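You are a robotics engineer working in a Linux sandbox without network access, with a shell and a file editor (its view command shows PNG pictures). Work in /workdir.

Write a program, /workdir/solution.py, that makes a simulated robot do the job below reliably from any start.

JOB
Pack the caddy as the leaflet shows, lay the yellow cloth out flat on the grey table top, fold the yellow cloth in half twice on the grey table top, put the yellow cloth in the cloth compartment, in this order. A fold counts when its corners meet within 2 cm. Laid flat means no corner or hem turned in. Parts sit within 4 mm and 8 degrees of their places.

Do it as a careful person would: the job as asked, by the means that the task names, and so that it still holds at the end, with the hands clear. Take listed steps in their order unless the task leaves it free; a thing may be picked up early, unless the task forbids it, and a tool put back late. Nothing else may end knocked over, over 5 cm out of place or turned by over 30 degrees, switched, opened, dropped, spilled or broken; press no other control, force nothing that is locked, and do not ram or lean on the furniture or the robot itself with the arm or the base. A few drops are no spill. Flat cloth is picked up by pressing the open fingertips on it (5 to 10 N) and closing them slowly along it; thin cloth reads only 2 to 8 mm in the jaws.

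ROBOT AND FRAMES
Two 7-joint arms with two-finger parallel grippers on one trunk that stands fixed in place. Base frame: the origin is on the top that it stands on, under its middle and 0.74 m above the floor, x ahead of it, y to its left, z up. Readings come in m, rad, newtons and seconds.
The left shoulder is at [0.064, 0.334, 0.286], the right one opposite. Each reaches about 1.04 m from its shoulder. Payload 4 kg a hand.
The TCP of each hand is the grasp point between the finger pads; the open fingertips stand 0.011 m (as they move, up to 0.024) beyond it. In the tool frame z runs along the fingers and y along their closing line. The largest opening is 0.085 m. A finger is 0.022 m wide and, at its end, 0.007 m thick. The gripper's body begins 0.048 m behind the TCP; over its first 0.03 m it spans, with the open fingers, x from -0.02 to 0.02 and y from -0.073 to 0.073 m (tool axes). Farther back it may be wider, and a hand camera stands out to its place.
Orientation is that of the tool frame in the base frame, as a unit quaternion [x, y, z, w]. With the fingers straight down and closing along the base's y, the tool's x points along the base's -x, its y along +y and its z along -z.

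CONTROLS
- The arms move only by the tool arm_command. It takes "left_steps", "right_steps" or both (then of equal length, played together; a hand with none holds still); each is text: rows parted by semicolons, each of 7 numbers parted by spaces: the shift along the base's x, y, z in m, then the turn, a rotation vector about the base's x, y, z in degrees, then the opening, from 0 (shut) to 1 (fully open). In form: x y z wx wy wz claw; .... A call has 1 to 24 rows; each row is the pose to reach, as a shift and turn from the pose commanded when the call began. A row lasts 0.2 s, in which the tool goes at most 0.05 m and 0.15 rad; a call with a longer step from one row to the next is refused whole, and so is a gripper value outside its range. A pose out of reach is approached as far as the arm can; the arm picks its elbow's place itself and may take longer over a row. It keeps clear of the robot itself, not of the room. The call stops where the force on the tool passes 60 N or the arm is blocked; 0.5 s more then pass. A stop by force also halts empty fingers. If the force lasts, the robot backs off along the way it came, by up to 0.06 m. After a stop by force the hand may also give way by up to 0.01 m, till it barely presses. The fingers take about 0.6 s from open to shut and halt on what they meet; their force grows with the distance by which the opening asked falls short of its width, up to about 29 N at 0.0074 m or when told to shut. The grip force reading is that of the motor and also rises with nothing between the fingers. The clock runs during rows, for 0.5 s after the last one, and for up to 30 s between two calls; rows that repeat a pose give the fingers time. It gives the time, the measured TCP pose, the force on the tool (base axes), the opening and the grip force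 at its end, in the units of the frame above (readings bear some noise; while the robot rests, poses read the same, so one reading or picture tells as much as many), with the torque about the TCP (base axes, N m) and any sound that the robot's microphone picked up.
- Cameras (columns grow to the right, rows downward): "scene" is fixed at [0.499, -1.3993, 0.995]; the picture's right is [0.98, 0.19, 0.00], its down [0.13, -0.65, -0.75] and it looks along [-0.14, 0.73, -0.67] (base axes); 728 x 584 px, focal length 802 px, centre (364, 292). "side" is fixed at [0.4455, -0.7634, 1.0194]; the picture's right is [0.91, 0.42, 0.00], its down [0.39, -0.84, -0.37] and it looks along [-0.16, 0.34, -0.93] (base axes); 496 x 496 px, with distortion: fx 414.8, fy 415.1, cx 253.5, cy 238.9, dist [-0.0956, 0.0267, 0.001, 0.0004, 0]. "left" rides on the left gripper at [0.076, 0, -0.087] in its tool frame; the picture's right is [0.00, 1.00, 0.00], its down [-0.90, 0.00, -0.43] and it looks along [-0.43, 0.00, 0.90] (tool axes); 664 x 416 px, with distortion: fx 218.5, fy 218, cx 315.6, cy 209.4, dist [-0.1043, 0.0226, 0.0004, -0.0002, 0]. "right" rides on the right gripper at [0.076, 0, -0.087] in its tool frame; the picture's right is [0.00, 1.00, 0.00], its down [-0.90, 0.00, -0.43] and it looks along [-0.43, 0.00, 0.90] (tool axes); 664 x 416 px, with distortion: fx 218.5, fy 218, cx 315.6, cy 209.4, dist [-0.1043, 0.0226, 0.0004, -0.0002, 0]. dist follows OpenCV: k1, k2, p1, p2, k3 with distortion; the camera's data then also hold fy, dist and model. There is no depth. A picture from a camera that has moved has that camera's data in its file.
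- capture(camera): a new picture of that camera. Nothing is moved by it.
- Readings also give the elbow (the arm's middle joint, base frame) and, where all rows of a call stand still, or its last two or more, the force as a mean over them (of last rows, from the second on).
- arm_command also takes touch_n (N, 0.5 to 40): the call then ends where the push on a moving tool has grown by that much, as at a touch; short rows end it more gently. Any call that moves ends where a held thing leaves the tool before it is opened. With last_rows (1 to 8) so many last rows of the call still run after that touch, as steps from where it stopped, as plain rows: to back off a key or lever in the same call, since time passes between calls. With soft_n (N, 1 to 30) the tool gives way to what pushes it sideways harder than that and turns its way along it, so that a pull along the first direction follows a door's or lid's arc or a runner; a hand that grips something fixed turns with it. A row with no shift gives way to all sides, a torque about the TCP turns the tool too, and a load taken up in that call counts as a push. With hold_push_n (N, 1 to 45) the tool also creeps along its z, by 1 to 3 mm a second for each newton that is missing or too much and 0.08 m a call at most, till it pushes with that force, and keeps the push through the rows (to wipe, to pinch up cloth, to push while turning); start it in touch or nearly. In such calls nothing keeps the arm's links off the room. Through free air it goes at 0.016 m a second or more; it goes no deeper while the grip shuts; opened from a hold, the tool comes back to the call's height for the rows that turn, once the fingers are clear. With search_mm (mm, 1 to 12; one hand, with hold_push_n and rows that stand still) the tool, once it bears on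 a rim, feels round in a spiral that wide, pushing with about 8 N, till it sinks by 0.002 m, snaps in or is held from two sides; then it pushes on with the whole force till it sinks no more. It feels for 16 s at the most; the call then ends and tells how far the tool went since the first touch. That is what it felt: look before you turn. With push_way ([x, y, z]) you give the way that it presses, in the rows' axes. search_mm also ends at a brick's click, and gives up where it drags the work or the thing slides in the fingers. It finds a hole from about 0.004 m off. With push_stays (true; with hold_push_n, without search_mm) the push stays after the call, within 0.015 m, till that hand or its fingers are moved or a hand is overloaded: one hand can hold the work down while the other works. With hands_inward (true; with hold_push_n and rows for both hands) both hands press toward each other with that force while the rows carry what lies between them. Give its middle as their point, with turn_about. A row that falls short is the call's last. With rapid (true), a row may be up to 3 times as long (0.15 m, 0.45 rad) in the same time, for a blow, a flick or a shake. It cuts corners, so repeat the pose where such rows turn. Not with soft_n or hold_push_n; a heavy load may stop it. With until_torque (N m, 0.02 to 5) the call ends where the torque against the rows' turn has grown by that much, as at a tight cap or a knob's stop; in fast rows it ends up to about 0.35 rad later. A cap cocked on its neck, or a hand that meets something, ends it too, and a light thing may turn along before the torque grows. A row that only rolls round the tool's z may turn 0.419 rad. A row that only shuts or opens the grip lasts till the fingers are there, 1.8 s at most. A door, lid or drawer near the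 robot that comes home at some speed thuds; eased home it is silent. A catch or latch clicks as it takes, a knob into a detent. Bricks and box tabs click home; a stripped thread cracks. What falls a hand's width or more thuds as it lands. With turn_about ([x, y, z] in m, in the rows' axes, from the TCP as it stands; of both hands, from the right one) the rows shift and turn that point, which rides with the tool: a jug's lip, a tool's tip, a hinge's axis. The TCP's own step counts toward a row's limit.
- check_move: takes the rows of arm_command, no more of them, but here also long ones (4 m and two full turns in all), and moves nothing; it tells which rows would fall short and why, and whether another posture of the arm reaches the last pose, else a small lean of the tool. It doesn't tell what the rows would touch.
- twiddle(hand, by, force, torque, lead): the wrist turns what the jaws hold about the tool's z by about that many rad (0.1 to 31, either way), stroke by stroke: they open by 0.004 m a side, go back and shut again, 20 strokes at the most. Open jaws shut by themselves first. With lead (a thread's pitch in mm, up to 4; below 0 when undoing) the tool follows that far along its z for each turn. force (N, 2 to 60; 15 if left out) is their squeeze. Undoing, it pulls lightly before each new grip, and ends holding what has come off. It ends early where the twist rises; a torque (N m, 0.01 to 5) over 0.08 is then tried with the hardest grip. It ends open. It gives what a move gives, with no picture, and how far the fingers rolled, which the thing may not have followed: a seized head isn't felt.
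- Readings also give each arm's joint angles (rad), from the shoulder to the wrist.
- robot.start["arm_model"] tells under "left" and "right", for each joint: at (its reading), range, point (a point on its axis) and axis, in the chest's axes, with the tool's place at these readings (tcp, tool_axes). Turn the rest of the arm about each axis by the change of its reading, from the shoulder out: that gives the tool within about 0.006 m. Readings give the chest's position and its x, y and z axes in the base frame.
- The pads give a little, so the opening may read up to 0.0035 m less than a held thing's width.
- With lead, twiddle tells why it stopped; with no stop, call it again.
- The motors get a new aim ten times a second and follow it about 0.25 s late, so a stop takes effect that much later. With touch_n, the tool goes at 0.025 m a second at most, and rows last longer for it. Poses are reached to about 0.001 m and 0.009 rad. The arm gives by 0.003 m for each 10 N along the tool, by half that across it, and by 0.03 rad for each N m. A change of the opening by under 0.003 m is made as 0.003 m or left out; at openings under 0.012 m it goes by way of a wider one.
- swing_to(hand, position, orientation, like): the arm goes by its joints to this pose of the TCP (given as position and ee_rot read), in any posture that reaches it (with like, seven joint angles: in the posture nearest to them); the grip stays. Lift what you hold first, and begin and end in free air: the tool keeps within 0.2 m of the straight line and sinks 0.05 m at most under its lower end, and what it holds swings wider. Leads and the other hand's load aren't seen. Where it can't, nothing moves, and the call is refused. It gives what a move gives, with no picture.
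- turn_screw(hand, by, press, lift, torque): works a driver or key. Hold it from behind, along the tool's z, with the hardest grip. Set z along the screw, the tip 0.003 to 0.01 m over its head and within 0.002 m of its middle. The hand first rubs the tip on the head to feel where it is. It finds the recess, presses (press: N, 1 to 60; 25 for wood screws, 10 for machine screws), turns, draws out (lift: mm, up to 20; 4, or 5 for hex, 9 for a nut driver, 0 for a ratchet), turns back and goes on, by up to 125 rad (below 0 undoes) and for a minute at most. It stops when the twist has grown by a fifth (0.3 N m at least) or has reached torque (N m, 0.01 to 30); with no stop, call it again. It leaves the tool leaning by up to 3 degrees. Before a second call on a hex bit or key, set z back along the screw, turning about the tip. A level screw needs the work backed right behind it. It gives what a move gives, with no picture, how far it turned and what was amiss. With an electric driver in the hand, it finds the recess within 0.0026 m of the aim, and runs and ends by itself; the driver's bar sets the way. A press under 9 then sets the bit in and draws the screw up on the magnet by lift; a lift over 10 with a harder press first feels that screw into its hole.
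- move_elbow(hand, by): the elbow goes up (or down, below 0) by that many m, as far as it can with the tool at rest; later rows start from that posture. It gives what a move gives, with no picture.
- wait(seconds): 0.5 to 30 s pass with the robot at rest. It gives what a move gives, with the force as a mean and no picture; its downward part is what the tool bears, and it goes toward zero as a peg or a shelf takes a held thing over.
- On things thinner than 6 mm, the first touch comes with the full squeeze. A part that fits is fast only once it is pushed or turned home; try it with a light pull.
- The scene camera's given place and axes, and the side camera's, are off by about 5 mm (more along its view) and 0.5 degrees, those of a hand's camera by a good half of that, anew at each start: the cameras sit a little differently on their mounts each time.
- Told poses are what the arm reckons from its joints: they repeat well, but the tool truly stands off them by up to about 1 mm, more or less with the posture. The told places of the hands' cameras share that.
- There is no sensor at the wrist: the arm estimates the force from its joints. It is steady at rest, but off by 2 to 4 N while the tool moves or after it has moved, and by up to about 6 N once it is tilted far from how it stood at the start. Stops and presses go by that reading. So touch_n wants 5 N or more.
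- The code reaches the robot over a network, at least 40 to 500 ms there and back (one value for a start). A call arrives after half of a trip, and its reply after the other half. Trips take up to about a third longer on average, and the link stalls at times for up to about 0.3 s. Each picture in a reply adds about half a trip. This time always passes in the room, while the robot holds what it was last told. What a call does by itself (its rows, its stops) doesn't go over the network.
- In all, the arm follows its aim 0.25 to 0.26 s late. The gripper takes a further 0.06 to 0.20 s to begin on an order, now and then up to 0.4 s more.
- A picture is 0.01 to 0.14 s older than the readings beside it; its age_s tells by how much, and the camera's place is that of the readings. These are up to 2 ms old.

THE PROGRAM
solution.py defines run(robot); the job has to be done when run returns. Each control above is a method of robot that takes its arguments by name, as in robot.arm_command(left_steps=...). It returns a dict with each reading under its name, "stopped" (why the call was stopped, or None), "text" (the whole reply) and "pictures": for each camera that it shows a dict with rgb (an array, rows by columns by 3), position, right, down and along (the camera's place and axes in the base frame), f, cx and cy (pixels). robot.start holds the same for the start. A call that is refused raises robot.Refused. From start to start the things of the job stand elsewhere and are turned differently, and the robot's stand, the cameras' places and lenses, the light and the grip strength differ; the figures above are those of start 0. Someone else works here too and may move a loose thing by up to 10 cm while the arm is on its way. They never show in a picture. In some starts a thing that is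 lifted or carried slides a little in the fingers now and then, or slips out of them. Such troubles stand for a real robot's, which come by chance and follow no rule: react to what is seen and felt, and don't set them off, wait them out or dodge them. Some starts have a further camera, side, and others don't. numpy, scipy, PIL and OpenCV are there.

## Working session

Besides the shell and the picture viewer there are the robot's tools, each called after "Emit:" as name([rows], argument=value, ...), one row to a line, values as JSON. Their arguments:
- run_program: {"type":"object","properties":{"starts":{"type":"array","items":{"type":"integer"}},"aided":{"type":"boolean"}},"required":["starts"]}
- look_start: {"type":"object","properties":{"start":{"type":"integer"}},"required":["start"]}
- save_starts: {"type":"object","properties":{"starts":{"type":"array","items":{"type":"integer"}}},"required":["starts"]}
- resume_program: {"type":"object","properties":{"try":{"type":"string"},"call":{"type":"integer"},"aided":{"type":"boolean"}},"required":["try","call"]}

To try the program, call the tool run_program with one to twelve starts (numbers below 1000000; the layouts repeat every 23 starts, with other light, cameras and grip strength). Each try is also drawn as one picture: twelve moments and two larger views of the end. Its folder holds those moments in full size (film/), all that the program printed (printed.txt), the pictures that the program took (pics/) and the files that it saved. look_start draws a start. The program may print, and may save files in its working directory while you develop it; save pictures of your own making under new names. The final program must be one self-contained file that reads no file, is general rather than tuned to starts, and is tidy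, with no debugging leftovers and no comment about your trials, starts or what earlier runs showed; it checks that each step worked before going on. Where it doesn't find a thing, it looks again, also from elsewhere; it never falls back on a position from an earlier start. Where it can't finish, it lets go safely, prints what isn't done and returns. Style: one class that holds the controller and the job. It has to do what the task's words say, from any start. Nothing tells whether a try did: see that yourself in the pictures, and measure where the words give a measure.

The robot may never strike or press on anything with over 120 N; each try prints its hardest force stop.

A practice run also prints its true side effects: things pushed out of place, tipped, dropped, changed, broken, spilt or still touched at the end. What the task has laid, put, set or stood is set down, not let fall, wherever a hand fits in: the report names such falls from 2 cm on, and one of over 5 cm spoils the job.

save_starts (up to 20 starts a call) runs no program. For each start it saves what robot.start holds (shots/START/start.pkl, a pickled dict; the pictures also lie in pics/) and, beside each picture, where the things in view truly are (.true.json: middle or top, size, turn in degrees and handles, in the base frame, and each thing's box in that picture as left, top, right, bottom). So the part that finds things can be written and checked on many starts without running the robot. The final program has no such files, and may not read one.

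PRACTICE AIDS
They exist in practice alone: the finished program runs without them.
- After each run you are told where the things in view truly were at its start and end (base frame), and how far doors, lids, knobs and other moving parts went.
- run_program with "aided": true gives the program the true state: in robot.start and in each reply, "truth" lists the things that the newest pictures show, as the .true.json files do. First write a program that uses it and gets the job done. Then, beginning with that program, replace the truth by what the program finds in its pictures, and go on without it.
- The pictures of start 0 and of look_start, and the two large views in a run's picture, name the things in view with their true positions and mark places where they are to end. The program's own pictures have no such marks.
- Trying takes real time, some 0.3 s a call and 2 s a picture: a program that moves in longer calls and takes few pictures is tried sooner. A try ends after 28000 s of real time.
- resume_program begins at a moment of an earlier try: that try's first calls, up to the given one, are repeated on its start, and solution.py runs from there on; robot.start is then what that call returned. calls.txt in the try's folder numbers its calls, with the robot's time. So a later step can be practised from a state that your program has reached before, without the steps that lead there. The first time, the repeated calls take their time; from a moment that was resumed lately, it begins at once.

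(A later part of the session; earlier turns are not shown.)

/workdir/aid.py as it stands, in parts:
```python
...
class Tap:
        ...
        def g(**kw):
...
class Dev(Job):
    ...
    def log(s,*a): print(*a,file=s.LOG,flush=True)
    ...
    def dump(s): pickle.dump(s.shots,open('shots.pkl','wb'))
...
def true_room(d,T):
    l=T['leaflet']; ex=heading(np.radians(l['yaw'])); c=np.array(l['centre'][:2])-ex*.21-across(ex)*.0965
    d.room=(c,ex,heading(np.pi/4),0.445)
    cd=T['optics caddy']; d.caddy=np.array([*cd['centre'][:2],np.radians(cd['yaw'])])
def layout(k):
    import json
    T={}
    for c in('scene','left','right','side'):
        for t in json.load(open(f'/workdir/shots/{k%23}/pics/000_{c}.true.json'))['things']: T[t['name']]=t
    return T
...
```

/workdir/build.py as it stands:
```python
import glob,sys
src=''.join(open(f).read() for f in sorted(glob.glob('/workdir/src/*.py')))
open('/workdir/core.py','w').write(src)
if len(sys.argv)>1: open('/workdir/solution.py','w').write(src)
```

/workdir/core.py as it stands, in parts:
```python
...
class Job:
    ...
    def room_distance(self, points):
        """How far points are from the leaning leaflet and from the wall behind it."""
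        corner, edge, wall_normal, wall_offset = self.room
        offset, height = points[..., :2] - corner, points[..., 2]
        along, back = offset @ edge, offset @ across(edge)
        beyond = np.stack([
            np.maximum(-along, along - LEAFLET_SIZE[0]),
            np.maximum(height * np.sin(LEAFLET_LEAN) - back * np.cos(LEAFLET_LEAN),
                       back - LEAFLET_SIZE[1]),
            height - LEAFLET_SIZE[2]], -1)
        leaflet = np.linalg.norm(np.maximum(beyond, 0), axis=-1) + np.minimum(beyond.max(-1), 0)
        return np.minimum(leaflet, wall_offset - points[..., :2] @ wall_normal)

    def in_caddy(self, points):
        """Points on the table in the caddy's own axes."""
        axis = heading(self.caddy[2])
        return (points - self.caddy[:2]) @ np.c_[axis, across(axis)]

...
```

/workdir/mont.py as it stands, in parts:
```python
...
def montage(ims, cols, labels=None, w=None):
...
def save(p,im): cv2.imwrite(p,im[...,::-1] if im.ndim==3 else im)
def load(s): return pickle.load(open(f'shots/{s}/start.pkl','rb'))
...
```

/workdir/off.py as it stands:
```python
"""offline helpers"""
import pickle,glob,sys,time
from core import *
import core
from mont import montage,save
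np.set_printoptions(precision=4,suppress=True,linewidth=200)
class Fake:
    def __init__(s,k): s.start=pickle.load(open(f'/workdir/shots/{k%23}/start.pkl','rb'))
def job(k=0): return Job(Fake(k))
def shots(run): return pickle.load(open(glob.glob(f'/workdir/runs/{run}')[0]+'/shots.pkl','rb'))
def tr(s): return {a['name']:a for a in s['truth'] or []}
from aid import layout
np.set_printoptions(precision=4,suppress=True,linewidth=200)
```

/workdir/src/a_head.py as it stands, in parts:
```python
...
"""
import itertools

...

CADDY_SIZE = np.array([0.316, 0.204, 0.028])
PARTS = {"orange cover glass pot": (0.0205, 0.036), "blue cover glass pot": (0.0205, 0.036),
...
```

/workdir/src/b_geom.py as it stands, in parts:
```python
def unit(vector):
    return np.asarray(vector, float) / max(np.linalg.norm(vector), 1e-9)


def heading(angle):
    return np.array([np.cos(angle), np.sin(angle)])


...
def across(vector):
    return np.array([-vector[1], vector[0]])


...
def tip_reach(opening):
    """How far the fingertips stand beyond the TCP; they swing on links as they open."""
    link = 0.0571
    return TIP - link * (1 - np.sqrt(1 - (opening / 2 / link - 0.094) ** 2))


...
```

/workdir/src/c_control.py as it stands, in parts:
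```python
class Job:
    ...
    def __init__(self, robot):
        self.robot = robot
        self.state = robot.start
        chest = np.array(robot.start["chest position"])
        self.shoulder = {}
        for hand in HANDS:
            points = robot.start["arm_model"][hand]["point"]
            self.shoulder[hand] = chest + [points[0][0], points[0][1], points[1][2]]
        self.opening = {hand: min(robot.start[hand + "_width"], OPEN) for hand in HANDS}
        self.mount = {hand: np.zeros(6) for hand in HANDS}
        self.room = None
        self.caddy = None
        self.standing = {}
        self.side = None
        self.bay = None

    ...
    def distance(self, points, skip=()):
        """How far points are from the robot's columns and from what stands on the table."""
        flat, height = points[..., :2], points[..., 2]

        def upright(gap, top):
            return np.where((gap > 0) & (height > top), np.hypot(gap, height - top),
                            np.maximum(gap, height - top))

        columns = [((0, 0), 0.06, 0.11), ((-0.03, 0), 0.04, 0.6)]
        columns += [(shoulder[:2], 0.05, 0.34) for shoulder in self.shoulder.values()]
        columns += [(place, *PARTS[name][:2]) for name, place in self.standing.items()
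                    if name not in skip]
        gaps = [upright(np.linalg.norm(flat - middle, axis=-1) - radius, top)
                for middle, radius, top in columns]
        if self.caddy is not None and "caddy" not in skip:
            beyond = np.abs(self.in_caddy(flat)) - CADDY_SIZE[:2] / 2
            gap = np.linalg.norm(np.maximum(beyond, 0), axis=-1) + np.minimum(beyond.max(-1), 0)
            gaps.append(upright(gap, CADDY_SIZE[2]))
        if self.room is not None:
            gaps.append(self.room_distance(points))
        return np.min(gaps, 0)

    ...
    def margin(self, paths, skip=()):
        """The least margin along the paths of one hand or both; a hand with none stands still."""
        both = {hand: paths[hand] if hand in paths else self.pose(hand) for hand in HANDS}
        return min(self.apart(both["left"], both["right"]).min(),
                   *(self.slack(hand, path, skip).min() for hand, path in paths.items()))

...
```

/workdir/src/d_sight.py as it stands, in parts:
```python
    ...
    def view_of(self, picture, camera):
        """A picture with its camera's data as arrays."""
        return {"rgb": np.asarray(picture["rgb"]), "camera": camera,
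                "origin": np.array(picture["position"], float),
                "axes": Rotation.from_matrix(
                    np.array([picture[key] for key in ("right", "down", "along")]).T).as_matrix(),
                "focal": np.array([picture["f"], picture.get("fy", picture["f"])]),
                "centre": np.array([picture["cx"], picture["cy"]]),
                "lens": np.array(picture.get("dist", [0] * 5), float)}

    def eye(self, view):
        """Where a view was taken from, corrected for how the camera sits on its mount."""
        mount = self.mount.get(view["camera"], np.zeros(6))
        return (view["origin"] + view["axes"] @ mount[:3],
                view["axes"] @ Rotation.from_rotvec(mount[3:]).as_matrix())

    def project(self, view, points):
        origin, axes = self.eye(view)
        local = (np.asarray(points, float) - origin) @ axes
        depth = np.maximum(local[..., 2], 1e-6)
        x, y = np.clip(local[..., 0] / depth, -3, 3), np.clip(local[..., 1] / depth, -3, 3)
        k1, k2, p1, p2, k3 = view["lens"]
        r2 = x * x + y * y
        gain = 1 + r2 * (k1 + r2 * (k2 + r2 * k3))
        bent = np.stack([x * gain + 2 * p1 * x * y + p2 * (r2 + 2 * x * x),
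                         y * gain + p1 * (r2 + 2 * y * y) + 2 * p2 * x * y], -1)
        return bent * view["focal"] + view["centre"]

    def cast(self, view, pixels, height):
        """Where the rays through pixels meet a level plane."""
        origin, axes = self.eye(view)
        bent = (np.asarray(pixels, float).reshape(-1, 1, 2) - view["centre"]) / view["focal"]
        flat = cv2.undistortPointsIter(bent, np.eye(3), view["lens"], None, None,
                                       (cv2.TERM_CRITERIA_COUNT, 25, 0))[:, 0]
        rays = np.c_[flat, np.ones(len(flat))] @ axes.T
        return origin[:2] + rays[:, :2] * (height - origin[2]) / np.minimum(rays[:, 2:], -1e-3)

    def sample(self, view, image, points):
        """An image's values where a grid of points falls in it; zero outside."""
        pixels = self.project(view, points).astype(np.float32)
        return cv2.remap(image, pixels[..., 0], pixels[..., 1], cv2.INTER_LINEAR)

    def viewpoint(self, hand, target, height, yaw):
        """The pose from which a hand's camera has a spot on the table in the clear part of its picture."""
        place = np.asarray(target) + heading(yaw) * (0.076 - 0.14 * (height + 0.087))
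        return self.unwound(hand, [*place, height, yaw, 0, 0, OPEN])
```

```bash
cd /workdir && python3 - <<'E'
s=open('src/a_head.py').read()
i=s.index('CADDY_SIZE =')
s=s[:i]+'''# Colours, once the table is made neutral: hue and its tolerance in degrees, usual saturation.
COLOURS = {"red": (6, 10, 0.7), "orange": (23, 7, 0.66), "tan": (31, 7, 0.48),
           "yellow": (46, 10, 0.66), "green": (124, 25, 0.42), "teal": (177, 20, 0.36),
           "glass": (211, 10, 0.4), "blue": (223, 14, 0.52), "paper": (35, 25, 0.1)}

# A part has a hole in the caddy (x, y, radius), is held with the fingertips at a height where it
# has a width, and is made of turned pieces (from height, to height, their radii, colour).
Part = collections.namedtuple("Part", "hole tips width pieces radius height")


def turned(hole, tips, width, *pieces):
    return Part(np.array(hole), tips, width, pieces,
                max(piece[3] for piece in pieces), pieces[-1][1])


# The leaflet's steps in their order.
PARTS = {
    "orange cover glass pot": turned(
        (0.1197, -0.0634, 0.0205), 0.0235, 0.041,
        (0, 0.025, 0.02, 0.02, None), (0.025, 0.036, 0.0205, 0.0205, "orange")),
    "blue cover glass pot": turned(
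        (0.1197, -0.002, 0.0205), 0.0235, 0.041,
        (0, 0.025, 0.02, 0.02, None), (0.025, 0.036, 0.0205, 0.0205, "blue")),
    "magnifying loupe": turned(
        (0.0622, -0.0714, 0.019), 0.0315, 0.028,
        (0, 0.022, 0.0185, 0.0185, None), (0.022, 0.03, 0.0185, 0.0185, "dark"),
        (0.03, 0.044, 0.014, 0.014, "dark"), (0.044, 0.044, 0.011, 0.011, "glass")),
    "lens brush": turned(
        (0.0602, -0.0298, 0.0115), 0.025, 0.022,
        (0, 0.04, 0.011, 0.011, "tan"), (0.04, 0.052, 0.0075, 0.0075, None),
        (0.052, 0.066, 0.007, 0.0095, "dark"), (0.066, 0.074, 0.0095, 0.007, "dark")),
    "swab tube": turned(
        (0.0602, 0.0168, 0.0145), 0.048, 0.029,
        (0, 0.025, 0.014, 0.014, None), (0.025, 0.058, 0.014, 0.014, "green"),
        (0.058, 0.064, 0.014, 0.014, None), (0.064, 0.08, 0.0145, 0.0145, "green")),
    "lens cleaner bottle": turned(
        (0.0602, 0.0673, 0.0175), 0.036, 0.034,
        (0, 0.02, 0.017, 0.017, None), (0.02, 0.052, 0.017, 0.017, "teal"),
        (0.052, 0.062, 0.017, 0.017, "white"), (0.062, 0.07, 0.017, 0.0095, "white"),
        (0.07, 0.088, 0.0095, 0.0095, "white")),
    "air blower": turned(
        (0.1177, 0.0614, 0.0225), 0.024, 0.048,
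        (0, 0.015, 0.02, 0.023, "red"), (0.015, 0.033, 0.023, 0.024, "red"),
        (0.033, 0.05, 0.024, 0.02, "red"), (0.05, 0.066, 0.02, 0.008, "red"),
        (0.066, 0.098, 0.0055, 0.002, "dark")),
}
CADDY_SIZE = np.array([0.316, 0.204, 0.028])
CADDY_FLOOR, FOAM_TOP, FOAM_FROM = 0.006, 0.0255, 0.034
LEAFLET_SIZE, LEAFLET_LEAN = np.array([0.42, 0.193, 0.265]), np.radians(26)
BENCH = np.array([0.22, 0.0])   # where both hands reach best
UP = np.array([0.0, 0.0, 1.0])
'''
s=s.replace('import itertools','import collections\nimport itertools')
open('src/a_head.py','w').write(s)

s=open('src/b_geom.py').read()
s+='''

def level(points, height):
    """Points on the table, set at a height."""
    points = np.asarray(points, float)
    return np.concatenate([points, np.full((*points.shape[:-1], 1), height)], -1)


def circle(count):
    return heading(np.linspace(0, 2 * np.pi, count, endpoint=False)).T


def placed(frame, points):
    """Points given in a frame (x, y, yaw), on the table."""
    axis = heading(frame[2])
    return frame[:2] + np.asarray(points) @ np.array([axis, across(axis)])


def climb(score, start, steps, halvings):
    """Pattern search for the parameters with the highest score, and that score."""
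    best, value = np.array(start, float), score(np.array(start, float))
    moves = np.concatenate([np.diag(steps), -np.diag(steps)])
    for _ in range(halvings):
        for _ in range(12):
            before = value
            for move in moves:
                trial = score(best + move)
                if trial > value:
                    best, value = best + move, trial
            if value == before:
                break
        moves /= 2
    return best, value
'''
open('src/b_geom.py','w').write(s)

s=open('src/c_control.py').read()
s=s.replace('''        columns += [(place, *PARTS[name][:2]) for name, place in self.standing.items()
                    if name not in skip]
''','''        for name, (foot, axis) in self.parts.items():
            if name not in skip:
                part = PARTS[name]
                ends = foot + np.outer((0, 0.5, 1), axis) * part.height
                top = ends[:, 2].max() + part.radius * np.hypot(*axis[:2])
                columns += [(end[:2], part.radius, top) for end in ends[:1 if axis[2] > 0.99 else 3]]
''').replace("        self.standing = {}\n","        self.parts = {}\n        self.packed = []\n        self.grey = {}\n")
open('src/c_control.py','w').write(s)

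s=open('src/d_sight.py').read()
s=s.replace('''        return {"rgb": np.asarray(picture["rgb"]), "camera": camera,
''','''        view = {"rgb": np.asarray(picture["rgb"]), "camera": camera, "evidence": {},
''').replace('''                "lens": np.array(picture.get("dist", [0] * 5), float)}
''','''                "lens": np.array(picture.get("dist", [0] * 5), float)}
        view["free"] = self.past_fingers(view, camera)
        if camera not in self.grey:
            self.grey[camera] = self.table_grey(view)
        smooth = cv2.GaussianBlur(view["rgb"].astype(np.float32), (0, 0), 0.7)
        view["hsv"] = cv2.cvtColor(smooth / self.grey[camera], cv2.COLOR_RGB2HSV)
        return view

    def past_fingers(self, view, hand):
        """The pixels of a hand's picture that its own gripper leaves free."""
        half, reach = self.width(hand) / 2, tip_reach(self.width(hand))
        sections = [(0.012, half - 0.001, half + 0.009, reach + 0.001),
                    (0.013, half - 0.001, half + 0.016, reach - 0.04),
                    (0.021, half * 0.6 - 0.008, half * 0.7 + 0.036, -0.045),
                    (0.032, -0.001, 0.075, -0.075)]
        turn = Rotation.from_quat(self.state[hand + "_ee_rot"])
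        free = np.ones(view["rgb"].shape[:2], np.uint8)
        for side, pair in itertools.product((1, -1), zip(sections, sections[1:])):
            corners = [(sign * x, side * y, z) for x, *ys, z in pair for y in ys for sign in (1, -1)]
            pixels = self.project(view, self.state[hand + "_position"] + turn.apply(corners))
            cv2.fillConvexPoly(free, cv2.convexHull(pixels.astype(np.int32)), 0)
        free[int(0.83 * len(free)):] = 0
        return cv2.erode(free, np.ones((5, 5), np.uint8)).astype(np.float32)

    def table_grey(self, view):
        """The colour that the grey table has in a picture taken from above it."""
        height, width = view["free"].shape
        middle = view["rgb"][height // 8:height // 2, width // 5:-width // 5].reshape(-1, 3).astype(np.float32)
        return np.median(middle[np.ptp(middle, axis=1) < 0.25 * middle.max(1)], 0)

    def evidence(self, view, colour):
        """For each pixel, from -1 to 1, how well it shows a colour; 0 where the gripper hides it."""
        if colour not in view["evidence"]:
            hue, saturation, value = cv2.split(view["hsv"])
            if colour == "dark":
                lead = np.minimum((0.6 - value) * 6, (0.4 - saturation) * 10)
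            elif colour == "foam":
                lead = np.minimum(np.minimum(0.72 - value, value - 0.3), 0.2 - saturation) * 12
            elif colour == "white":
                around = cv2.medianBlur(np.clip(value * 100, 0, 255).astype(np.uint8), 101) / 100
                lead = np.minimum((value / (around + 0.01) - 1.17) * 8, (0.2 - saturation) * 15)
            else:
                wanted, tolerance, usual = COLOURS[colour]
                off = np.abs((hue - wanted + 180) % 360 - 180)
                lead = np.minimum((saturation / usual - 0.5) * 4, (1 - off / tolerance) * 4)
                lead = np.minimum(lead, (value - 0.2) * 10)
            view["evidence"][colour] = np.clip(lead, -1, 1).astype(np.float32) * view["free"]
        return view["evidence"][colour]
''')
open('src/d_sight.py','w').write(s)
E
cat > src/e_room.py <<'E'

    # ---- Leaflet and caddy ----

    def find_leaflet(self, views, near=None):
        """Place the leaflet by the lower and left edges of its face. Tells whether it was seen."""
        along = np.linspace(0.01, 0.4, 14)
        slope = np.linspace(0.01, 0.16, 10)

        def rim(inset):
            spots = np.r_[np.c_[along, np.full(14, inset)], np.c_[np.full(10, inset), slope]]
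            rise = np.maximum(spots[:, 1], 0)
            return np.c_[spots[:, 0], spots[:, 1] - rise * (1 - np.sin(LEAFLET_LEAN)),
                         rise * np.cos(LEAFLET_LEAN)]

        spots = np.r_[rim(0.007), rim(-0.007)]
        signs = np.repeat((1, -1), len(spots) // 2) / len(spots)

        def score(frames):
            axes = heading(frames[:, 2]).T[:, None]
            flat = frames[:, None, :2] + spots[:, :1] * axes + spots[:, 1:2] * axes[..., ::-1] * (-1, 1)
            points = np.dstack([flat, np.broadcast_to(spots[:, 2], flat.shape[:2])])
            return sum(self.sample(view, self.evidence(view, "paper"), points) @ signs for view in views)

        if near is None:
            shifts = np.array(list(itertools.product(np.arange(-0.5, 0.2, 0.008), np.arange(0.06, 0.36, 0.008))))
            corners = placed(np.array([*self.caddy[:2], WALL[0] - np.pi / 2]), shifts)
            frames = [level(corners, WALL[0] - np.pi / 2 + turn) for turn in np.arange(-0.3, 0.31, 0.04)]
            near = np.concatenate(frames)[np.concatenate([score(group) for group in frames]).argmax()]
        frame, value = climb(lambda trial: score(trial[None])[0], near, (0.004, 0.004, 0.02), 2)
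        if value > 0.3:
            self.leaflet = frame
        return value > 0.3

    def room_distance(self, points):
        """How far points are from the leaning leaflet and from the wall behind it."""
        edge = heading(self.leaflet[2])
        offset, height = points[..., :2] - self.leaflet[:2], points[..., 2]
        along, back = offset @ edge, offset @ across(edge)
        beyond = np.stack([
            np.maximum(-along, along - LEAFLET_SIZE[0]),
            np.maximum(height * np.sin(LEAFLET_LEAN) - back * np.cos(LEAFLET_LEAN),
                       back - LEAFLET_SIZE[1]),
            height - LEAFLET_SIZE[2]], -1)
        leaflet = np.linalg.norm(np.maximum(beyond, 0), axis=-1) + np.minimum(beyond.max(-1), 0)
        return np.minimum(leaflet, WALL[1] - points[..., :2] @ heading(WALL[0]))

    def in_caddy(self, points):
        """Points on the table in the caddy's own axes."""
        axis = heading(self.caddy[2])
        return (points - self.caddy[:2]) @ np.c_[axis, across(axis)]

    def match_caddy(self, view, middle, reach, yaws, cell):
        """The caddy's frame that best fits the blue and the foam in a picture, and the share that fits."""
        half = int(0.21 / cell)
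        span = np.arange(-half - int(reach / cell), half + int(reach / cell) + 1) * cell
        grid = np.dstack(np.meshgrid(span, span, indexing="ij"))
        maps = [self.sample(view, self.evidence(view, colour), level(grid + middle, FOAM_TOP))
                for colour in ("blue", "foam")]
        window = grid[len(span) // 2 - half:len(span) // 2 + half + 1,
                      len(span) // 2 - half:len(span) // 2 + half + 1]
        best = (-np.inf, None)
        for yaw in yaws:
            local = window @ np.c_[heading(yaw), across(heading(yaw))]
            beyond = (np.abs(local) - CADDY_SIZE[:2] / 2).max(-1)
            foam = (beyond < -0.004) & (local[..., 0] > FOAM_FROM)
            holes = np.any([np.linalg.norm(local - part.hole[:2], axis=-1) < part.hole[2]
                            for part in PARTS.values()], 0)
            ring = (beyond > 0) & (beyond < 0.02)
            patterns = [1.0 * ((beyond < 0) & ~foam) - ring - (foam & ~holes),
                        1.0 * (foam & ~holes) - 0.5 * (foam & holes)]
            fit = sum(cv2.matchTemplate(seen, pattern.astype(np.float32), cv2.TM_CCORR)
                      for seen, pattern in zip(maps, patterns)) / np.abs(patterns).sum()
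            if fit.max() > best[0]:
                shift = (np.array(np.unravel_index(fit.argmax(), fit.shape)) - len(fit) // 2) * cell
                best = fit.max(), np.array([*(middle + shift), yaw])
        return best[1], best[0]

    def find_caddy(self, view):
        """The caddy's frame to a few mm, or None: first where it stood, then all over the picture."""
        frame, share = self.caddy, 0
        if frame is not None:
            frame, share = self.match_caddy(view, frame[:2], 0.012, frame[2] + np.arange(-2, 3) * 0.02, 0.002)
        if share < 0.5:
            middle = self.cast(view, view["centre"], 0)[0] if self.caddy is None else self.caddy[:2]
            rough, _ = self.match_caddy(view, middle, 0.3, np.radians(np.arange(0, 360, 5)), 0.006)
            frame, share = self.match_caddy(view, rough[:2], 0.012, rough[2] + np.arange(-3, 4) * 0.02, 0.002)
        return frame if share > 0.3 else None

    def hole_rims(self, view, frame, reach, hidden):
        """Pixels on the rims of the empty holes, with each one's hole."""
        image = cv2.GaussianBlur(np.log(view["rgb"].astype(np.float32) + 12), (0, 0), 0.7)
        offsets = np.arange(-reach, reach, 0.0002)
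        found = []
        for name, part in PARTS.items():
            if name in self.packed:
                continue
            rays = circle(36)[:, None] * (part.hole[2] + offsets)[:, None]
            points = level(placed(frame, part.hole[:2] + rays), FOAM_TOP)
            slopes = np.linalg.norm(
                ndimage.gaussian_filter1d(self.sample(view, image, points), 2, 1, order=1), axis=2)
            seen = self.sample(view, view["free"] * (1 - hidden), points).min(1) > 0.99
            for ray, slope in zip(points[seen], slopes[seen]):
                before, here, after = slope[:-2], slope[1:-1], slope[2:]
                peaks = np.flatnonzero((here > before) & (here >= after) & (here > 0.45 * slope.max()))
                if len(peaks):
                    k = peaks[-1]
                    share = 0.5 * (before[k] - after[k]) / (before[k] - 2 * here[k] + after[k])
                    found.append([*self.project(view, ray[k + 1] + share * (ray[1] - ray[0])), *part.hole])
        return np.reshape(found, (-1, 5))

    def rim_errors(self, view, frame, rims):
        spots = self.cast(view, rims[:, :2], FOAM_TOP)
        return np.linalg.norm(spots - placed(frame, rims[:, 2:4]), axis=1) - rims[:, 4]

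    def gauge_caddy(self, view, held=()):
        """The caddy's frame from the rims of its empty holes, and those rims; None if they don't show."""
        frame = self.find_caddy(view)
        if frame is None:
            return None, None
        rough = frame
        known = [(name, np.r_[placed(frame, PARTS[name].hole[:2]), CADDY_FLOOR], UP) for name in self.packed]
        hidden = self.covered(view, [*known, *held])
        for reach in (0.004, 0.002):
            rims = self.hole_rims(view, frame, reach, hidden)
            if len(rims) < 14:
                return None, None
            frame = optimize.least_squares(
                lambda trial: np.r_[self.rim_errors(view, trial, rims), (trial - rough) * (0.05, 0.05, 0.02)],
                frame, loss="cauchy", f_scale=reach / 8, x_scale=(1, 1, 10)).x
        sharp = np.abs(self.rim_errors(view, frame, rims)) < 0.0006
        return (frame, rims[sharp]) if sharp.mean() > 0.6 else (None, None)

    def calibrate(self, sightings):
        """Find how the right camera sits on its mount from views of the holes from several sides."""
        def errors(values):
            self.mount["right"] = values[3:]
            return np.concatenate([self.rim_errors(view, values[:3], rims) for view, rims in sightings]
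                                  + [values[3:] * np.repeat((0.1, 0.05), 3)])

        values = optimize.least_squares(errors, np.r_[self.caddy, self.mount["right"]],
                                        loss="soft_l1", f_scale=0.0003, x_scale="jac").x
        self.caddy = values[:3]
        return np.median(np.abs(errors(values))) < 0.0004
E
cat > src/f_parts.py <<'E'

    # ---- Seeing the parts ----

    def outlines(self, view, name, foot, axis):
        """The outlines of a part's pieces in a picture with their colours, the farthest first."""
        side = unit(np.cross(axis, (0.6, 0.64, 0.48)))
        ring = circle(20) @ np.array([side, np.cross(axis, side)])
        pieces = PARTS[name].pieces
        ends = np.array([[foot + axis * z + ring * radius for z, radius in ((z0, r0), (z1, r1))]
                         for z0, z1, r0, r1, _ in pieces])
        pixels = self.project(view, ends).reshape(len(pieces), -1, 2).astype(np.float32)
        eye = (self.eye(view)[0] - foot) @ axis
        order = np.argsort([-abs((z0 + z1) / 2 - eye) for z0, z1, *_ in pieces])
        return [(cv2.convexHull(pixels[k])[:, 0], pieces[k][4]) for k in order]

    def covered(self, view, things):
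        """The pixels that parts, given by name, foot and axis, cover, with a margin."""
        mask = np.zeros(view["free"].shape, np.uint8)
        for thing in things:
            for outline, _ in self.outlines(view, *thing):
                cv2.fillConvexPoly(mask, outline.round().astype(np.int32), 1)
        return cv2.dilate(mask, np.ones((9, 9), np.uint8))

    def part_scorer(self, view, name, around, ignore=0):
        """A function that tells how well the part, at a foot and axis near a point, explains a picture.

        It gives the sum of the evidence for the part's colours under it, and the area that shows them.
        """
        middle = self.project(view, around)
        half = int(view["focal"][0] * 0.075 / np.linalg.norm(around - view["origin"]) * 1.3) + 6
        zoom = max(1, min(4, 130 // half))
        corner = middle.round() - half
        shift = np.array([[1, 0, corner[0] + 0.5 / zoom - 0.5], [0, 1, corner[1] + 0.5 / zoom - 0.5]])
        shift[:, :2] /= zoom
        size = (2 * half * zoom,) * 2
        colours = {piece[4] for piece in PARTS[name].pieces} - {None}
        maps = {colour: cv2.warpAffine(self.evidence(view, colour) * (1 - ignore), shift, size,
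                                       flags=cv2.INTER_LINEAR | cv2.WARP_INVERSE_MAP) for colour in colours}
        codes = {colour: code + 1 for code, colour in enumerate(colours)}

        def score(foot, axis):
            drawn = np.zeros(size, np.uint8)
            for outline, colour in self.outlines(view, name, foot, axis):
                cv2.fillConvexPoly(drawn, ((outline - shift[:, 2]) * zoom * 16).astype(np.int32),
                                   codes.get(colour, 0), shift=4)
            total = area = 0
            for colour, code in codes.items():
                mask = cv2.compare(drawn, code, cv2.CMP_EQ)
                count = cv2.countNonZero(mask)
                total += cv2.mean(maps[colour], mask)[0] * count
                area += count
            return total / zoom ** 2, area / zoom ** 2

        return score

    def fit_upright(self, view, name, foot, ignore=0):
        """Slide an upright part over its level till it fits a picture: its foot, the evidence, its share."""
        score = self.part_scorer(view, name, foot + UP * PARTS[name].height / 2, ignore)
        place, total = climb(lambda trial: score(np.r_[trial, foot[2]], UP)[0], foot[:2], (0.004, 0.004), 6)
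        foot = np.r_[place, foot[2]]
        return foot, total, total / max(score(foot, UP)[1], 1)

    def find_part(self, view, name):
        """Where a picture shows a part standing on the table: its foot and axis, or None."""
        part = PARTS[name]
        z0, z1, _, _, colour = next(piece for piece in part.pieces if piece[4])
        box = placed(self.caddy, np.array(list(itertools.product((1, -1), (1, -1)))) * (CADDY_SIZE[:2] / 2 + 0.003))
        caddy = np.zeros(view["free"].shape, np.uint8)
        edges = box[[0, 1, 3, 2]] + np.linspace(0, 1, 9)[:, None, None] * (box[[1, 3, 2, 0]] - box[[0, 1, 3, 2]])
        for height in (0, CADDY_SIZE[2] / 2, CADDY_SIZE[2]):
            pixels = self.project(view, level(edges.transpose(1, 0, 2).reshape(-1, 2), height))
            cv2.fillPoly(caddy, [pixels.astype(np.int32)], 1)
        ignore = caddy.astype(np.float32) if colour in ("blue", "dark") else 0
        mask = (self.evidence(view, colour) * (1 - ignore) > 0.3).astype(np.uint8)
        mask = cv2.morphologyEx(mask, cv2.MORPH_CLOSE, np.ones((3, 3), np.uint8))
        _, _, stats, middles = cv2.connectedComponentsWithStats(mask)
        best = None
        for area, middle in zip(stats[1:, cv2.CC_STAT_AREA], middles[1:]):
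            place = self.cast(view, middle, (z0 + z1) / 2)[0]
            pixel = np.linalg.norm(level(place, z1) - view["origin"]) / view["focal"][0]
            if not 0.08 < area * (pixel / part.radius) ** 2 < 14 or not self.on_table(place):
                continue
            foot, total, share = self.fit_upright(view, name, level(place, 0), ignore)
            if share > 0.45 and total > 0.4 * area and (best is None or share > best[0]):
                best = share, foot
        return best and (best[1], UP, best[0])

    def on_table(self, place):
        """Whether a spot is in front of the leaflet and the wall, clear of the robot and in its reach."""
        reach = np.linalg.norm(place - self.shoulder["right"][:2])
        return (self.room_distance(level(place, 0.01)) > 0 and 0.06 < reach < 0.85
                and np.linalg.norm(place) > 0.08)
E
python3 - <<'E'
s=open('/workdir/src/a_head.py').read()
s=s.replace("BENCH =","WALL = (np.pi / 4, 0.44)         # the direction of the wall behind the table, and its distance\nBENCH =")
open('/workdir/src/a_head.py','w').write(s)
s=open('/workdir/src/c_control.py').read()
s=s.replace("self.room is not None","self.leaflet is not None").replace("self.room = None","self.leaflet = None")
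open('/workdir/src/c_control.py','w').write(s)
s=open('/workdir/aid.py').read()
s=s.replace("d.room=(c,ex,heading(np.pi/4),0.445)","d.leaflet=np.r_[c,np.radians(l['yaw'])]")
open('/workdir/aid.py','w').write(s)
E
python3 build.py; cat >> off.py <<'E'
def view(j,s):
    j.state=s['read']; return j.view_of(s['pic'],s['cam'])
E
cat > t4.py <<'E'
from off import *
from aid import true_room
from collections import defaultdict
ERR=defaultdict(list); ims=[]
for k in range(12):
    j=job(k); S={s['tag']:s for s in shots(f'023_start{k}') if s['cam']=='right'}; T=layout(k)
    t0=time.time(); v=view(j,S['over']); j.caddy=j.find_caddy(v); t1=time.time()
    ok=j.find_leaflet([v,view(j,S['over3'])]); t2=time.time(); g=job(k); true_room(g,T)
    print(k,'caddy',((j.caddy-g.caddy+[0,0,np.pi])%[9,9,2*np.pi]-[0,0,np.pi]+1)%9-1,'leaf',ok,j.leaflet-g.leaflet,round(t1-t0,1),round(t2-t1,1),end=' ')
    sg=[]
    for n in S:
        if n.startswith('caddy'):
            w=view(j,S[n]); f,r=j.gauge_caddy(w)
            if f is None: print('FAIL',n); continue
            sg.append((w,r))
    print(j.calibrate(sg),[len(a[1]) for a in sg],round(time.time()-t2,1),(j.mount['right']*1000).round(1))
    for n in PARTS:
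        for tag in('over',n):
            t0=time.time(); w=view(j,S[tag]); r=j.find_part(w,n)
            if r is None: print('   miss',n,tag); continue
            e=r[0][:2]-T[n]['centre'][:2]; f=unit(w['axes'][:2,2])
            ERR[n,tag].append([e@f*1000,e@across(f)*1000,r[2],time.time()-t0])
    if k<2: ims.append((w['rgb']*(.5+.5*w['free'][...,None])).astype(np.uint8))
for n,e in ERR.items(): e=np.array(e); print(n[0][:14],n[1][:4],'mean',e.mean(0).round(2),'sd',e[:,:2].std(0).round(2),'max',abs(e[:,:2]).max().round(1),'minshare',e[:,2].min().round(2))
save('v/a.png',montage(ims,2))
E
python3 t4.py
```

```text
0 caddy [-0.0023 -0.0013 -0.0025] leaf True [-0.0018  0.0058 -0.0251] 0.2 0.4 True [232, 229, 232, 220] 0.5 [-1.4 -0.2 -1.3 -5.6 -2.2 -1.9]
   miss orange cover glass pot over
   miss swab tube over
1 caddy [ 0.001  -0.0013  0.0025] leaf True [ 0.0022  0.0081 -0.0251] 0.2 0.4 True [242, 246, 240, 247] 0.5 [ -0.8  -0.6  -1.5   1.4  17.2 -24.7]
   miss lens cleaner bottle over
   miss lens cleaner bottle lens cleaner bottle
2 caddy [ 0.001  -0.0015 -0.0025] leaf True [ 0.0031  0.007  -0.0251] 0.2 0.4 True [252, 248, 243, 243] 0.5 [  2.5  -2.3   0.1  -8.2  16.6 -24.9]
3 caddy [-0.008  -0.0051  0.0025] leaf True [ 0.0027  0.0001 -0.0375] 0.2 0.4 FAIL caddy45
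FAIL caddy135
True [177, 155] 0.5 [ 2.2  5.4  0.3 -3.8 -2.9 -1.5]
   miss lens cleaner bottle over
4 caddy [-0.0053 -0.0019  0.0051] leaf True [-0.0006  0.0035 -0.02  ] 0.2 0.4 FAIL caddy45
FAIL caddy135
FAIL caddy300
True [164] 0.5 [ 0.   0.8 -2.  -2.5 -3.8 -1.6]
   miss lens cleaner bottle over
   miss lens cleaner bottle lens cleaner bottle
5 caddy [-0.0029 -0.0009 -0.0051] leaf True [-0.0012  0.0043 -0.0098] 0.2 0.4 True [252, 252, 252, 252] 0.5 [  0.6  -0.3  -0.1  -1.7   7.9 -22.6]
   miss lens cleaner bottle over
   miss lens cleaner bottle lens cleaner bottle
6 caddy [-0.0031 -0.0046  0.    ] leaf True [ 0.0012  0.0023 -0.0151] 0.2 0.4 True [238, 242, 232, 234] 0.5 [  0.7   2.    2.3  -4.4   9.9 -20.6]
   miss lens cleaner bottle over
7 caddy [-0.003  -0.0026 -0.0025] leaf True [-0.0008 -0.002  -0.0002] 0.2 0.4 True [252, 252, 251, 252] 0.5 [-0.3  1.9  1.1 -2.6  4.5 -3.8]
8 caddy [-0.0057  0.0013 -0.0124] leaf True [-0.0064 -0.0001  0.0273] 0.2 0.4 FAIL caddy45
FAIL caddy135
FAIL caddy225
FAIL caddy300
True [] 0.7 [0. 0. 0. 0. 0. 0.]
   miss lens cleaner bottle over
   miss lens cleaner bottle lens cleaner bottle
9 caddy [-0.003  -0.0012  0.0051] leaf True [ 0.0026  0.0004 -0.0053] 0.2 0.3 True [214, 219, 234, 191] 0.5 [ 0.9  1.5  2.6 -3.7 -0.2 -6.9]
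   miss lens cleaner bottle lens cleaner bottle
10 caddy [ 0.0006 -0.0032 -0.0149] leaf True [ 0.0026  0.0007 -0.0124] 0.2 0.4 True [250, 252, 249, 244] 0.5 [ 1.6 -0.4  0.9 -4.3  7.1 -8. ]
   miss lens cleaner bottle lens cleaner bottle
11 caddy [-0.0021 -0.0046 -0.0149] leaf True [-0.0013  0.0032 -0.0125] 0.2 0.4 FAIL caddy45
FAIL caddy135
FAIL caddy225
FAIL caddy300
True [] 0.5 [0. 0. 0. 0. 0. 0.]
   miss lens cleaner bottle over
orange cover g oran mean [-1.24  0.8   0.96  0.02] sd [0.9  1.76] max 6.1 minshare 0.89
blue cover gla over mean [-0.07 -0.06  0.94  0.05] sd [2.38 3.36] max 9.9 minshare 0.89
blue cover gla blue mean [-0.8  -0.31  0.95  0.03] sd [0.99 2.16] max 6.8 minshare 0.88
magnifying lou over mean [-2.03 -0.45  0.72  0.16] sd [2.54 2.89] max 7.2 minshare 0.6
magnifying lou magn mean [-0.77  0.36  0.83  0.17] sd [1.36 1.75] max 5.8 minshare 0.64
lens brush over mean [-0.6  -0.35  0.54  0.04] sd [3.56 1.5 ] max 9.0 minshare 0.48
lens brush lens mean [0.11 0.32 0.79 0.06] sd [1.14 2.  ] max 6.6 minshare 0.59
swab tube swab mean [1.05 0.64 0.75 0.02] sd [1.03 1.86] max 6.2 minshare 0.67
lens cleaner b over mean [-1.02  1.7   0.69  0.03] sd [1.53 2.09] max 5.2 minshare 0.51
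lens cleaner b lens mean [1.06 0.1  0.7  0.04] sd [1.5  0.85] max 2.4 minshare 0.63
air blower over mean [ 1.63 -1.56  0.86  0.03] sd [3.28 1.57] max 6.9 minshare 0.83
air blower air  mean [0.48 0.66 0.93 0.03] sd [1.37 1.92] max 6.6 minshare 0.91
orange cover g over mean [0.9  0.86 0.95 0.02] sd [4.08 1.94] max 9.9 minshare 0.86
swab tube over mean [0.92 0.08 0.72 0.02] sd [3.62 3.29] max 9.9 minshare 0.6
```

```bash
cd /workdir && python3 - <<'E'
s=open('src/e_room.py').read()
i=s.index('    def gauge_caddy')
s=s[:i]+'''    def gauge_caddy(self, view, held=(), tolerance=0.0006):
        """The caddy's frame from the rims of its empty holes, and those rims; None if they don't show."""
        frame = rough = self.find_caddy(view)
        if frame is None:
            return None, None
        known = [(name, level(placed(frame, PARTS[name].hole[:2]), CADDY_FLOOR), UP) for name in self.packed]
        hidden = self.covered(view, [*known, *held])
        for reach in (0.004, 0.0014 + tolerance):
            rims = self.hole_rims(view, frame, reach, hidden)
            if len(rims) < 14:
                return None, None
            frame = optimize.least_squares(
                lambda trial: np.r_[self.rim_errors(view, trial, rims), (trial - rough) * (0.05, 0.05, 0.02)],
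                frame, loss="soft_l1", f_scale=tolerance / 2, x_scale=(1, 1, 10)).x
        sharp = np.abs(self.rim_errors(view, frame, rims)) < tolerance
        return (frame, rims[sharp]) if sharp.mean() > 0.6 else (None, None)

    def calibrate(self, views):
        """Find how the right camera sits on its mount from views of the holes from several sides."""
        def errors(values):
            self.mount["right"] = values[3:]
            return np.concatenate([self.rim_errors(view, values[:3], rims) for view, rims in sightings]
                                  + [values[3:] * np.repeat((0.7, 0.45), 3)])

        for tolerance in (0.004, 0.0012, 0.0006):
            sightings = [(view, self.gauge_caddy(view, tolerance=tolerance)[1]) for view in views]
            sightings = [(view, rims) for view, rims in sightings if rims is not None]
            if len(sightings) < 3:
                return False
            values = optimize.least_squares(errors, np.r_[self.caddy, self.mount["right"]], x_scale="jac").x
            self.caddy, spread = values[:3], np.median(np.abs(errors(values)))
        return spread < 0.0004
'''
open('src/e_room.py','w').write(s)
s=open('t4.py').read()
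a=s.index('    sg=[]'); b=s.index('    for n in PARTS')
s=s[:a]+'''    print(j.calibrate([view(j,S[n]) for n in S if n.startswith('caddy')]),round(time.time()-t2,1),(j.mount['right']*1000).round(1))
    M[k]=j.mount['right'],j.caddy,j.leaflet,j.grey['right']
'''+s[b:]+"pickle.dump(M,open('v/m023.pkl','wb'))\n"
s=s.replace('ims=[]','ims=[]; M={}').replace("print('   miss',n,tag); continue","""print('   miss',n,tag); c=j.project(w,T[n]['centre']).astype(int); sl=np.s_[max(c[1]-50,0):c[1]+50,c[0]-50:c[0]+50]; ims.append(cv2.resize(np.hstack([w['rgb'][sl],np.dstack([(j.evidence(w,p)[sl]*127+127).astype(np.uint8) for p in (['white','teal','teal'] if 'clea' in n else ['orange','green','green'])])]),None,fx=2,fy=2)); continue""").replace("    if k<2: ims.append((w['rgb']*(.5+.5*w['free'][...,None])).astype(np.uint8))","    if k<1: ims.append(cv2.resize((w['rgb']*(.5+.5*w['free'][...,None])).astype(np.uint8),(400,250)))").replace("montage(ims,2)","montage(ims,4)")
s=s.replace("print(k,'caddy',((j.caddy-g.caddy+[0,0,np.pi])%[9,9,2*np.pi]-[0,0,np.pi]+1)%9-1,'leaf',ok,j.leaflet-g.leaflet,round(t1-t0,1),round(t2-t1,1),end=' ')","print(k,end=' ')")
open('t4.py','w').write(s)
E
python3 build.py; python3 t4.py | grep -v miss
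```

```text
0 True 1.3 [-1.5  0.2 -1.3 -4.2 -2.1 -0.9]
1 True 1.2 [ 0.  -0.6 -1.6  1.1  5.6  1.2]
2 True 1.2 [ 3.3 -1.6  0.3 -5.3  5.3  1.4]
3 True 1.3 [ 1.   4.8 -0.5 -8.7  0.2 -0.2]
4 True 1.3 [-0.1  1.7 -3.2 -3.8  1.1  0.3]
5 True 1.3 [ 0.7 -0.2 -0.1 -1.1  0.4 -0.3]
6 True 1.2 [ 1.   2.1  2.5 -4.   1.5  0.1]
7 True 1.3 [-0.1  2.   1.1 -2.1  1.8  0.5]
8 True 1.5 [-5.2  1.2  8.4 -3.2 -1.8 -0.8]
9 True 1.3 [ 0.8  1.7  2.8 -2.7 -1.8 -0.8]
10 True 1.3 [ 1.9 -0.1  1.  -3.   2.9  0.7]
11 True 1.2 [ 0.8  3.6 -2.4  0.2  4.7  1.6]
orange cover g oran mean [-0.61 -0.15  0.96  0.02] sd [0.55 0.53] max 1.5 minshare 0.95
blue cover gla over mean [0.44 0.78 0.94 0.05] sd [0.93 1.6 ] max 4.2 minshare 0.89
blue cover gla blue mean [-0.24 -0.16  0.96  0.03] sd [0.82 0.65] max 1.9 minshare 0.93
magnifying lou over mean [0.61 0.83 0.72 0.15] sd [1.18 1.54] max 3.6 minshare 0.61
magnifying lou magn mean [-0.1  -0.43  0.83  0.17] sd [0.73 0.7 ] max 1.7 minshare 0.63
lens brush over mean [0.38 1.07 0.54 0.04] sd [1.08 1.34] max 4.2 minshare 0.49
lens brush lens mean [ 0.88 -0.45  0.78  0.06] sd [0.62 0.7 ] max 2.1 minshare 0.6
swab tube swab mean [ 1.53 -0.17  0.75  0.02] sd [0.52 0.62] max 2.4 minshare 0.72
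lens cleaner b over mean [0.4  1.64 0.69 0.04] sd [0.83 1.58] max 4.3 minshare 0.51
lens cleaner b lens mean [ 1.77 -0.11  0.71  0.04] sd [0.51 0.75] max 2.6 minshare 0.63
air blower over mean [ 0.14 -0.09  0.85  0.03] sd [1.25 1.63] max 2.8 minshare 0.83
air blower air  mean [ 1.29 -0.2   0.94  0.03] sd [0.5  0.73] max 2.3 minshare 0.92
orange cover g over mean [0.48 1.5  0.95 0.02] sd [1.28 1.52] max 5.3 minshare 0.87
swab tube over mean [0.44 0.39 0.72 0.02] sd [0.43 1.31] max 2.1 minshare 0.61
```

View /workdir/v/a.png

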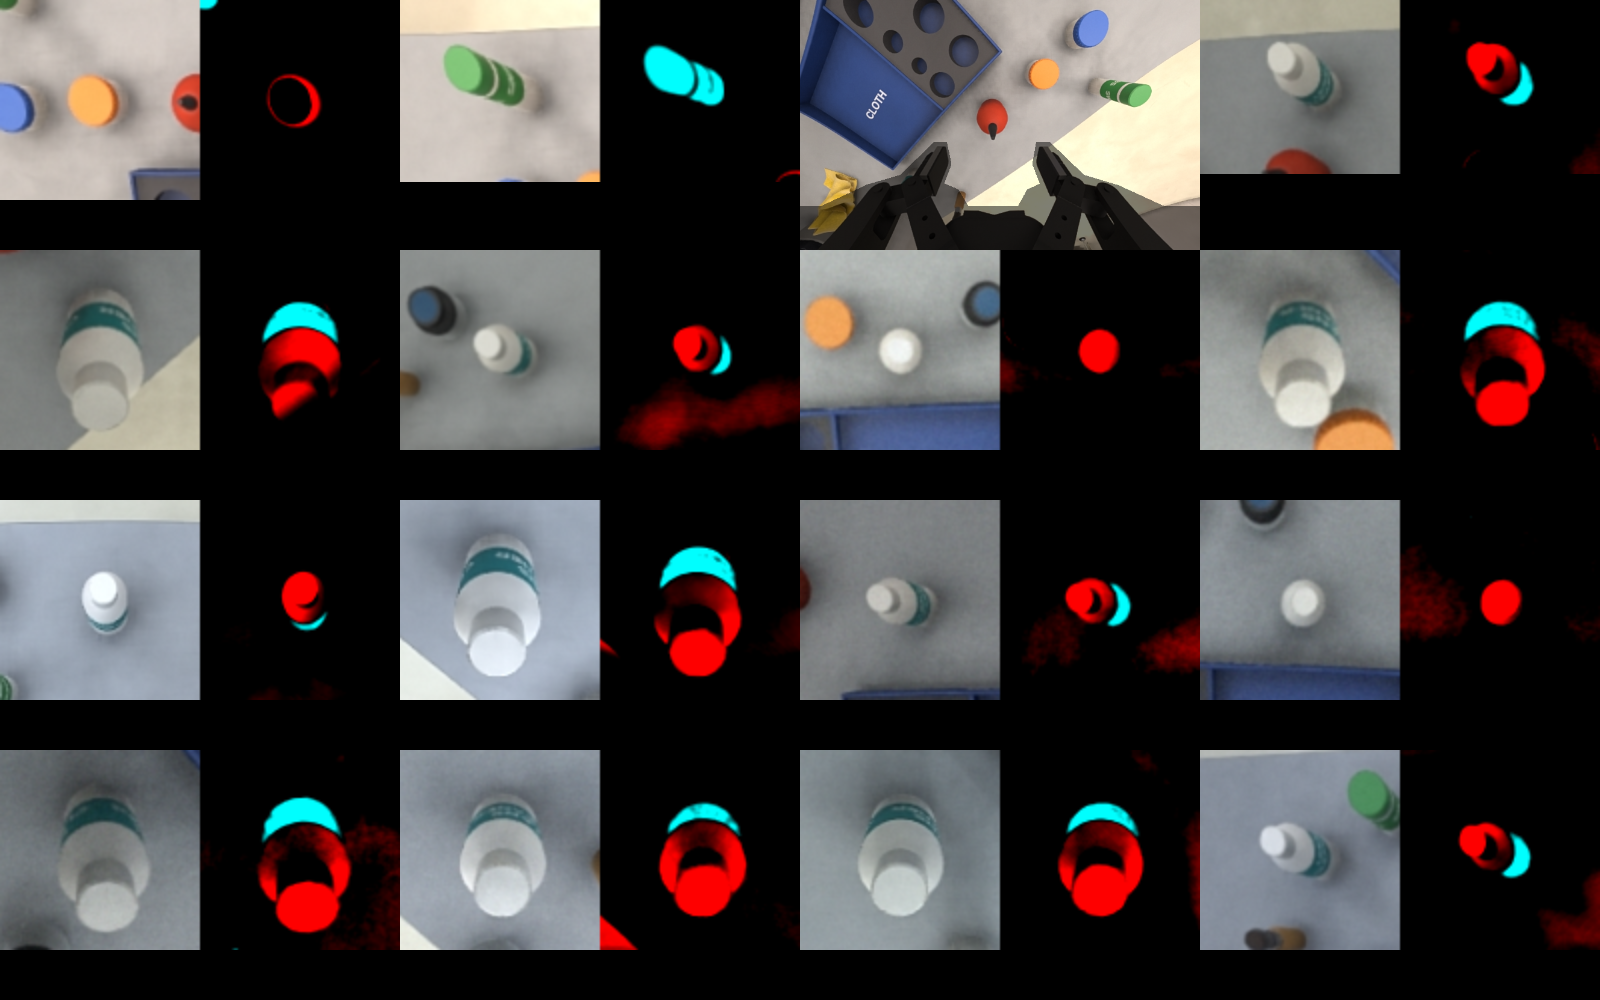

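```bash
cd /workdir && python3 - <<'E'
s=open('src/d_sight.py').read()
s=s.replace('''                off = np.abs((hue - wanted + 180) % 360 - 180)
''','''                off = (hue - wanted + 180) % 360 - 180
                if wanted < 60:     # glare that fills the red channel turns warm colours yellower
                    off = np.where(view["rgb"][..., 0] > 245, off - np.clip(off, 0, 8), off)
                off = np.abs(off)
''')
open('src/d_sight.py','w').write(s)
s=open('src/a_head.py').read()
s=s.replace('''        (0.052, 0.062, 0.017, 0.017, "white"), (0.062, 0.07, 0.017, 0.0095, "white"),
        (0.07, 0.088, 0.0095, 0.0095, "white")),''','''        (0.052, 0.062, 0.017, 0.017, None), (0.062, 0.088, 0.0095, 0.0095, None),
        (0.088, 0.088, 0.009, 0.009, "white")),''')
open('src/a_head.py','w').write(s)
s=open('src/f_parts.py').read()
s=s.replace('''        z0, z1, _, _, colour = next(piece for piece in part.pieces if piece[4])
''','''        colour = next(piece[4] for piece in part.pieces if piece[4])
        z0, z1 = np.mean([piece[:2] for piece in part.pieces if piece[4] == colour], 0)
''').replace("(0.004, 0.004), 6)","(0.008, 0.008), 7)").replace("total > 0.4 * area","total > 0.35 * area")
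open('src/f_parts.py','w').write(s)
E
python3 build.py; cat > t5.py <<'E'
from off import *
M=pickle.load(open('v/m023.pkl','rb'))
D={n:[] for n in PARTS}
for k in range(12):
    j=job(k); j.mount['right'],j.caddy,j.leaflet,j.grey['right']=M[k]; T=layout(k)
    for s in shots(f'023_start{k}'):
        if s['tag'] in PARTS: D[s['tag']].append((j,view(j,s),np.r_[T[s['tag']]['centre'][:2],0]))
F={'orange cover glass pot':(lambda a,r:((0,a,.02,.02,None),(a,.036,r,r,'orange')),[.025,.0205]),
'blue cover glass pot':(lambda a,r:((0,a,.02,.02,None),(a,.036,r,r,'blue')),[.025,.0205]),
'magnifying loupe':(lambda a,b,r,e,g:((0,a,.0185,.0185,None),(a,b,r,r,'dark'),(b,.044,e,e,'dark'),(.044,.044,g,g,'glass')),[.022,.03,.0185,.014,.011]),
'lens brush':(lambda a,r,b,f,c,h,t:((0,a,r,r,'tan'),(a,b,f,f,None),(b,c,f,h,'dark'),(c,.074,h,t,'dark')),[.04,.011,.052,.0075,.066,.0095,.007]),
'swab tube':(lambda a,b,c,r,q:((0,a,r,r,None),(a,b,r,r,'green'),(b,c,r,r,None),(c,.08,q,q,'green')),[.025,.058,.064,.014,.0145]),
'lens cleaner bottle':(lambda a,b,r:((0,a,r,r,None),(a,b,r,r,'teal'),(b,.062,r,r,None),(.062,.088,.0095,.0095,None),(.088,.088,.009,.009,'white')),[.02,.052,.017]),
'air blower':(lambda r0,r1,r2,r3,r4,a,n0,n1:((0,.015,r0,r1,'red'),(.015,.033,r1,r2,'red'),(.033,.05,r2,r3,'red'),(.05,a,r3,r4,'red'),(a,.098,n0,n1,'dark')),[.02,.023,.024,.02,.008,.066,.0055,.002])}
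for n,(f,x) in F.items():
    feet=[d[2] for d in D[n]]; sc=[j.part_scorer(v,n,t+UP*PARTS[n].height/2) for j,v,t in D[n]]
    for it in range(3):
        def tot(p):
            PARTS[n]=PARTS[n]._replace(pieces=f(*p)); return sum(s(ft,UP)[0] for s,ft in zip(sc,feet))
        R=[j.fit_upright(v,n,t) for j,v,t in D[n]]
        E=np.array([[(r[0]-t)[:2]@unit(v['axes'][:2,2]),(r[0]-t)[:2]@across(unit(v['axes'][:2,2]))] for r,(j,v,t) in zip(R,D[n])])
        if it==2: break
        feet=[r[0]-np.r_[unit(v['axes'][:2,2])*E[:,0].mean(),0] for r,(j,v,t) in zip(R,D[n])]
        x,_=climb(tot,x,[.001]*len(x),3); tot(x)
    print(n,np.round(x,4).tolist(),'bias',(E.mean(0)*1000).round(2),'sd',(E.std(0)*1000).round(2),'share',min(r[2] for r in R))
E
time python3 t5.py
```

```text
orange cover glass pot [0.024, 0.0205] bias [-0.35 -0.18] sd [0.51 0.52] share 0.9389233620292088
blue cover glass pot [0.0253, 0.0205] bias [-0.27 -0.15] sd [0.83 0.64] share 0.9344551567503754
magnifying loupe [0.022, 0.0285, 0.0185, 0.0132, 0.011] bias [ 0.08 -0.39] sd [0.74 0.7 ] share 0.6846142152745246
lens brush [0.0405, 0.0102, 0.0477, 0.0065, 0.0685, 0.0085, 0.0075] bias [ 0.08 -0.41] sd [0.6  0.73] share 0.6365060199712311
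swab tube [0.0283, 0.0598, 0.066, 0.013, 0.0138] bias [ 0.   -0.16] sd [0.63 0.68] share 0.8774748394302891
lens cleaner bottle [0.0223, 0.0528, 0.016] bias [ 0.   -0.14] sd [0.59 0.66] share 0.2170975596007509
air blower [0.0208, 0.0228, 0.024, 0.0215, 0.008, 0.0705, 0.0045, 0.0018] bias [-0.08 -0.18] sd [0.54 0.7 ] share 0.9425549836688174
real	0m8.873s
user	0m8.671s
sys	0m0.521s
```

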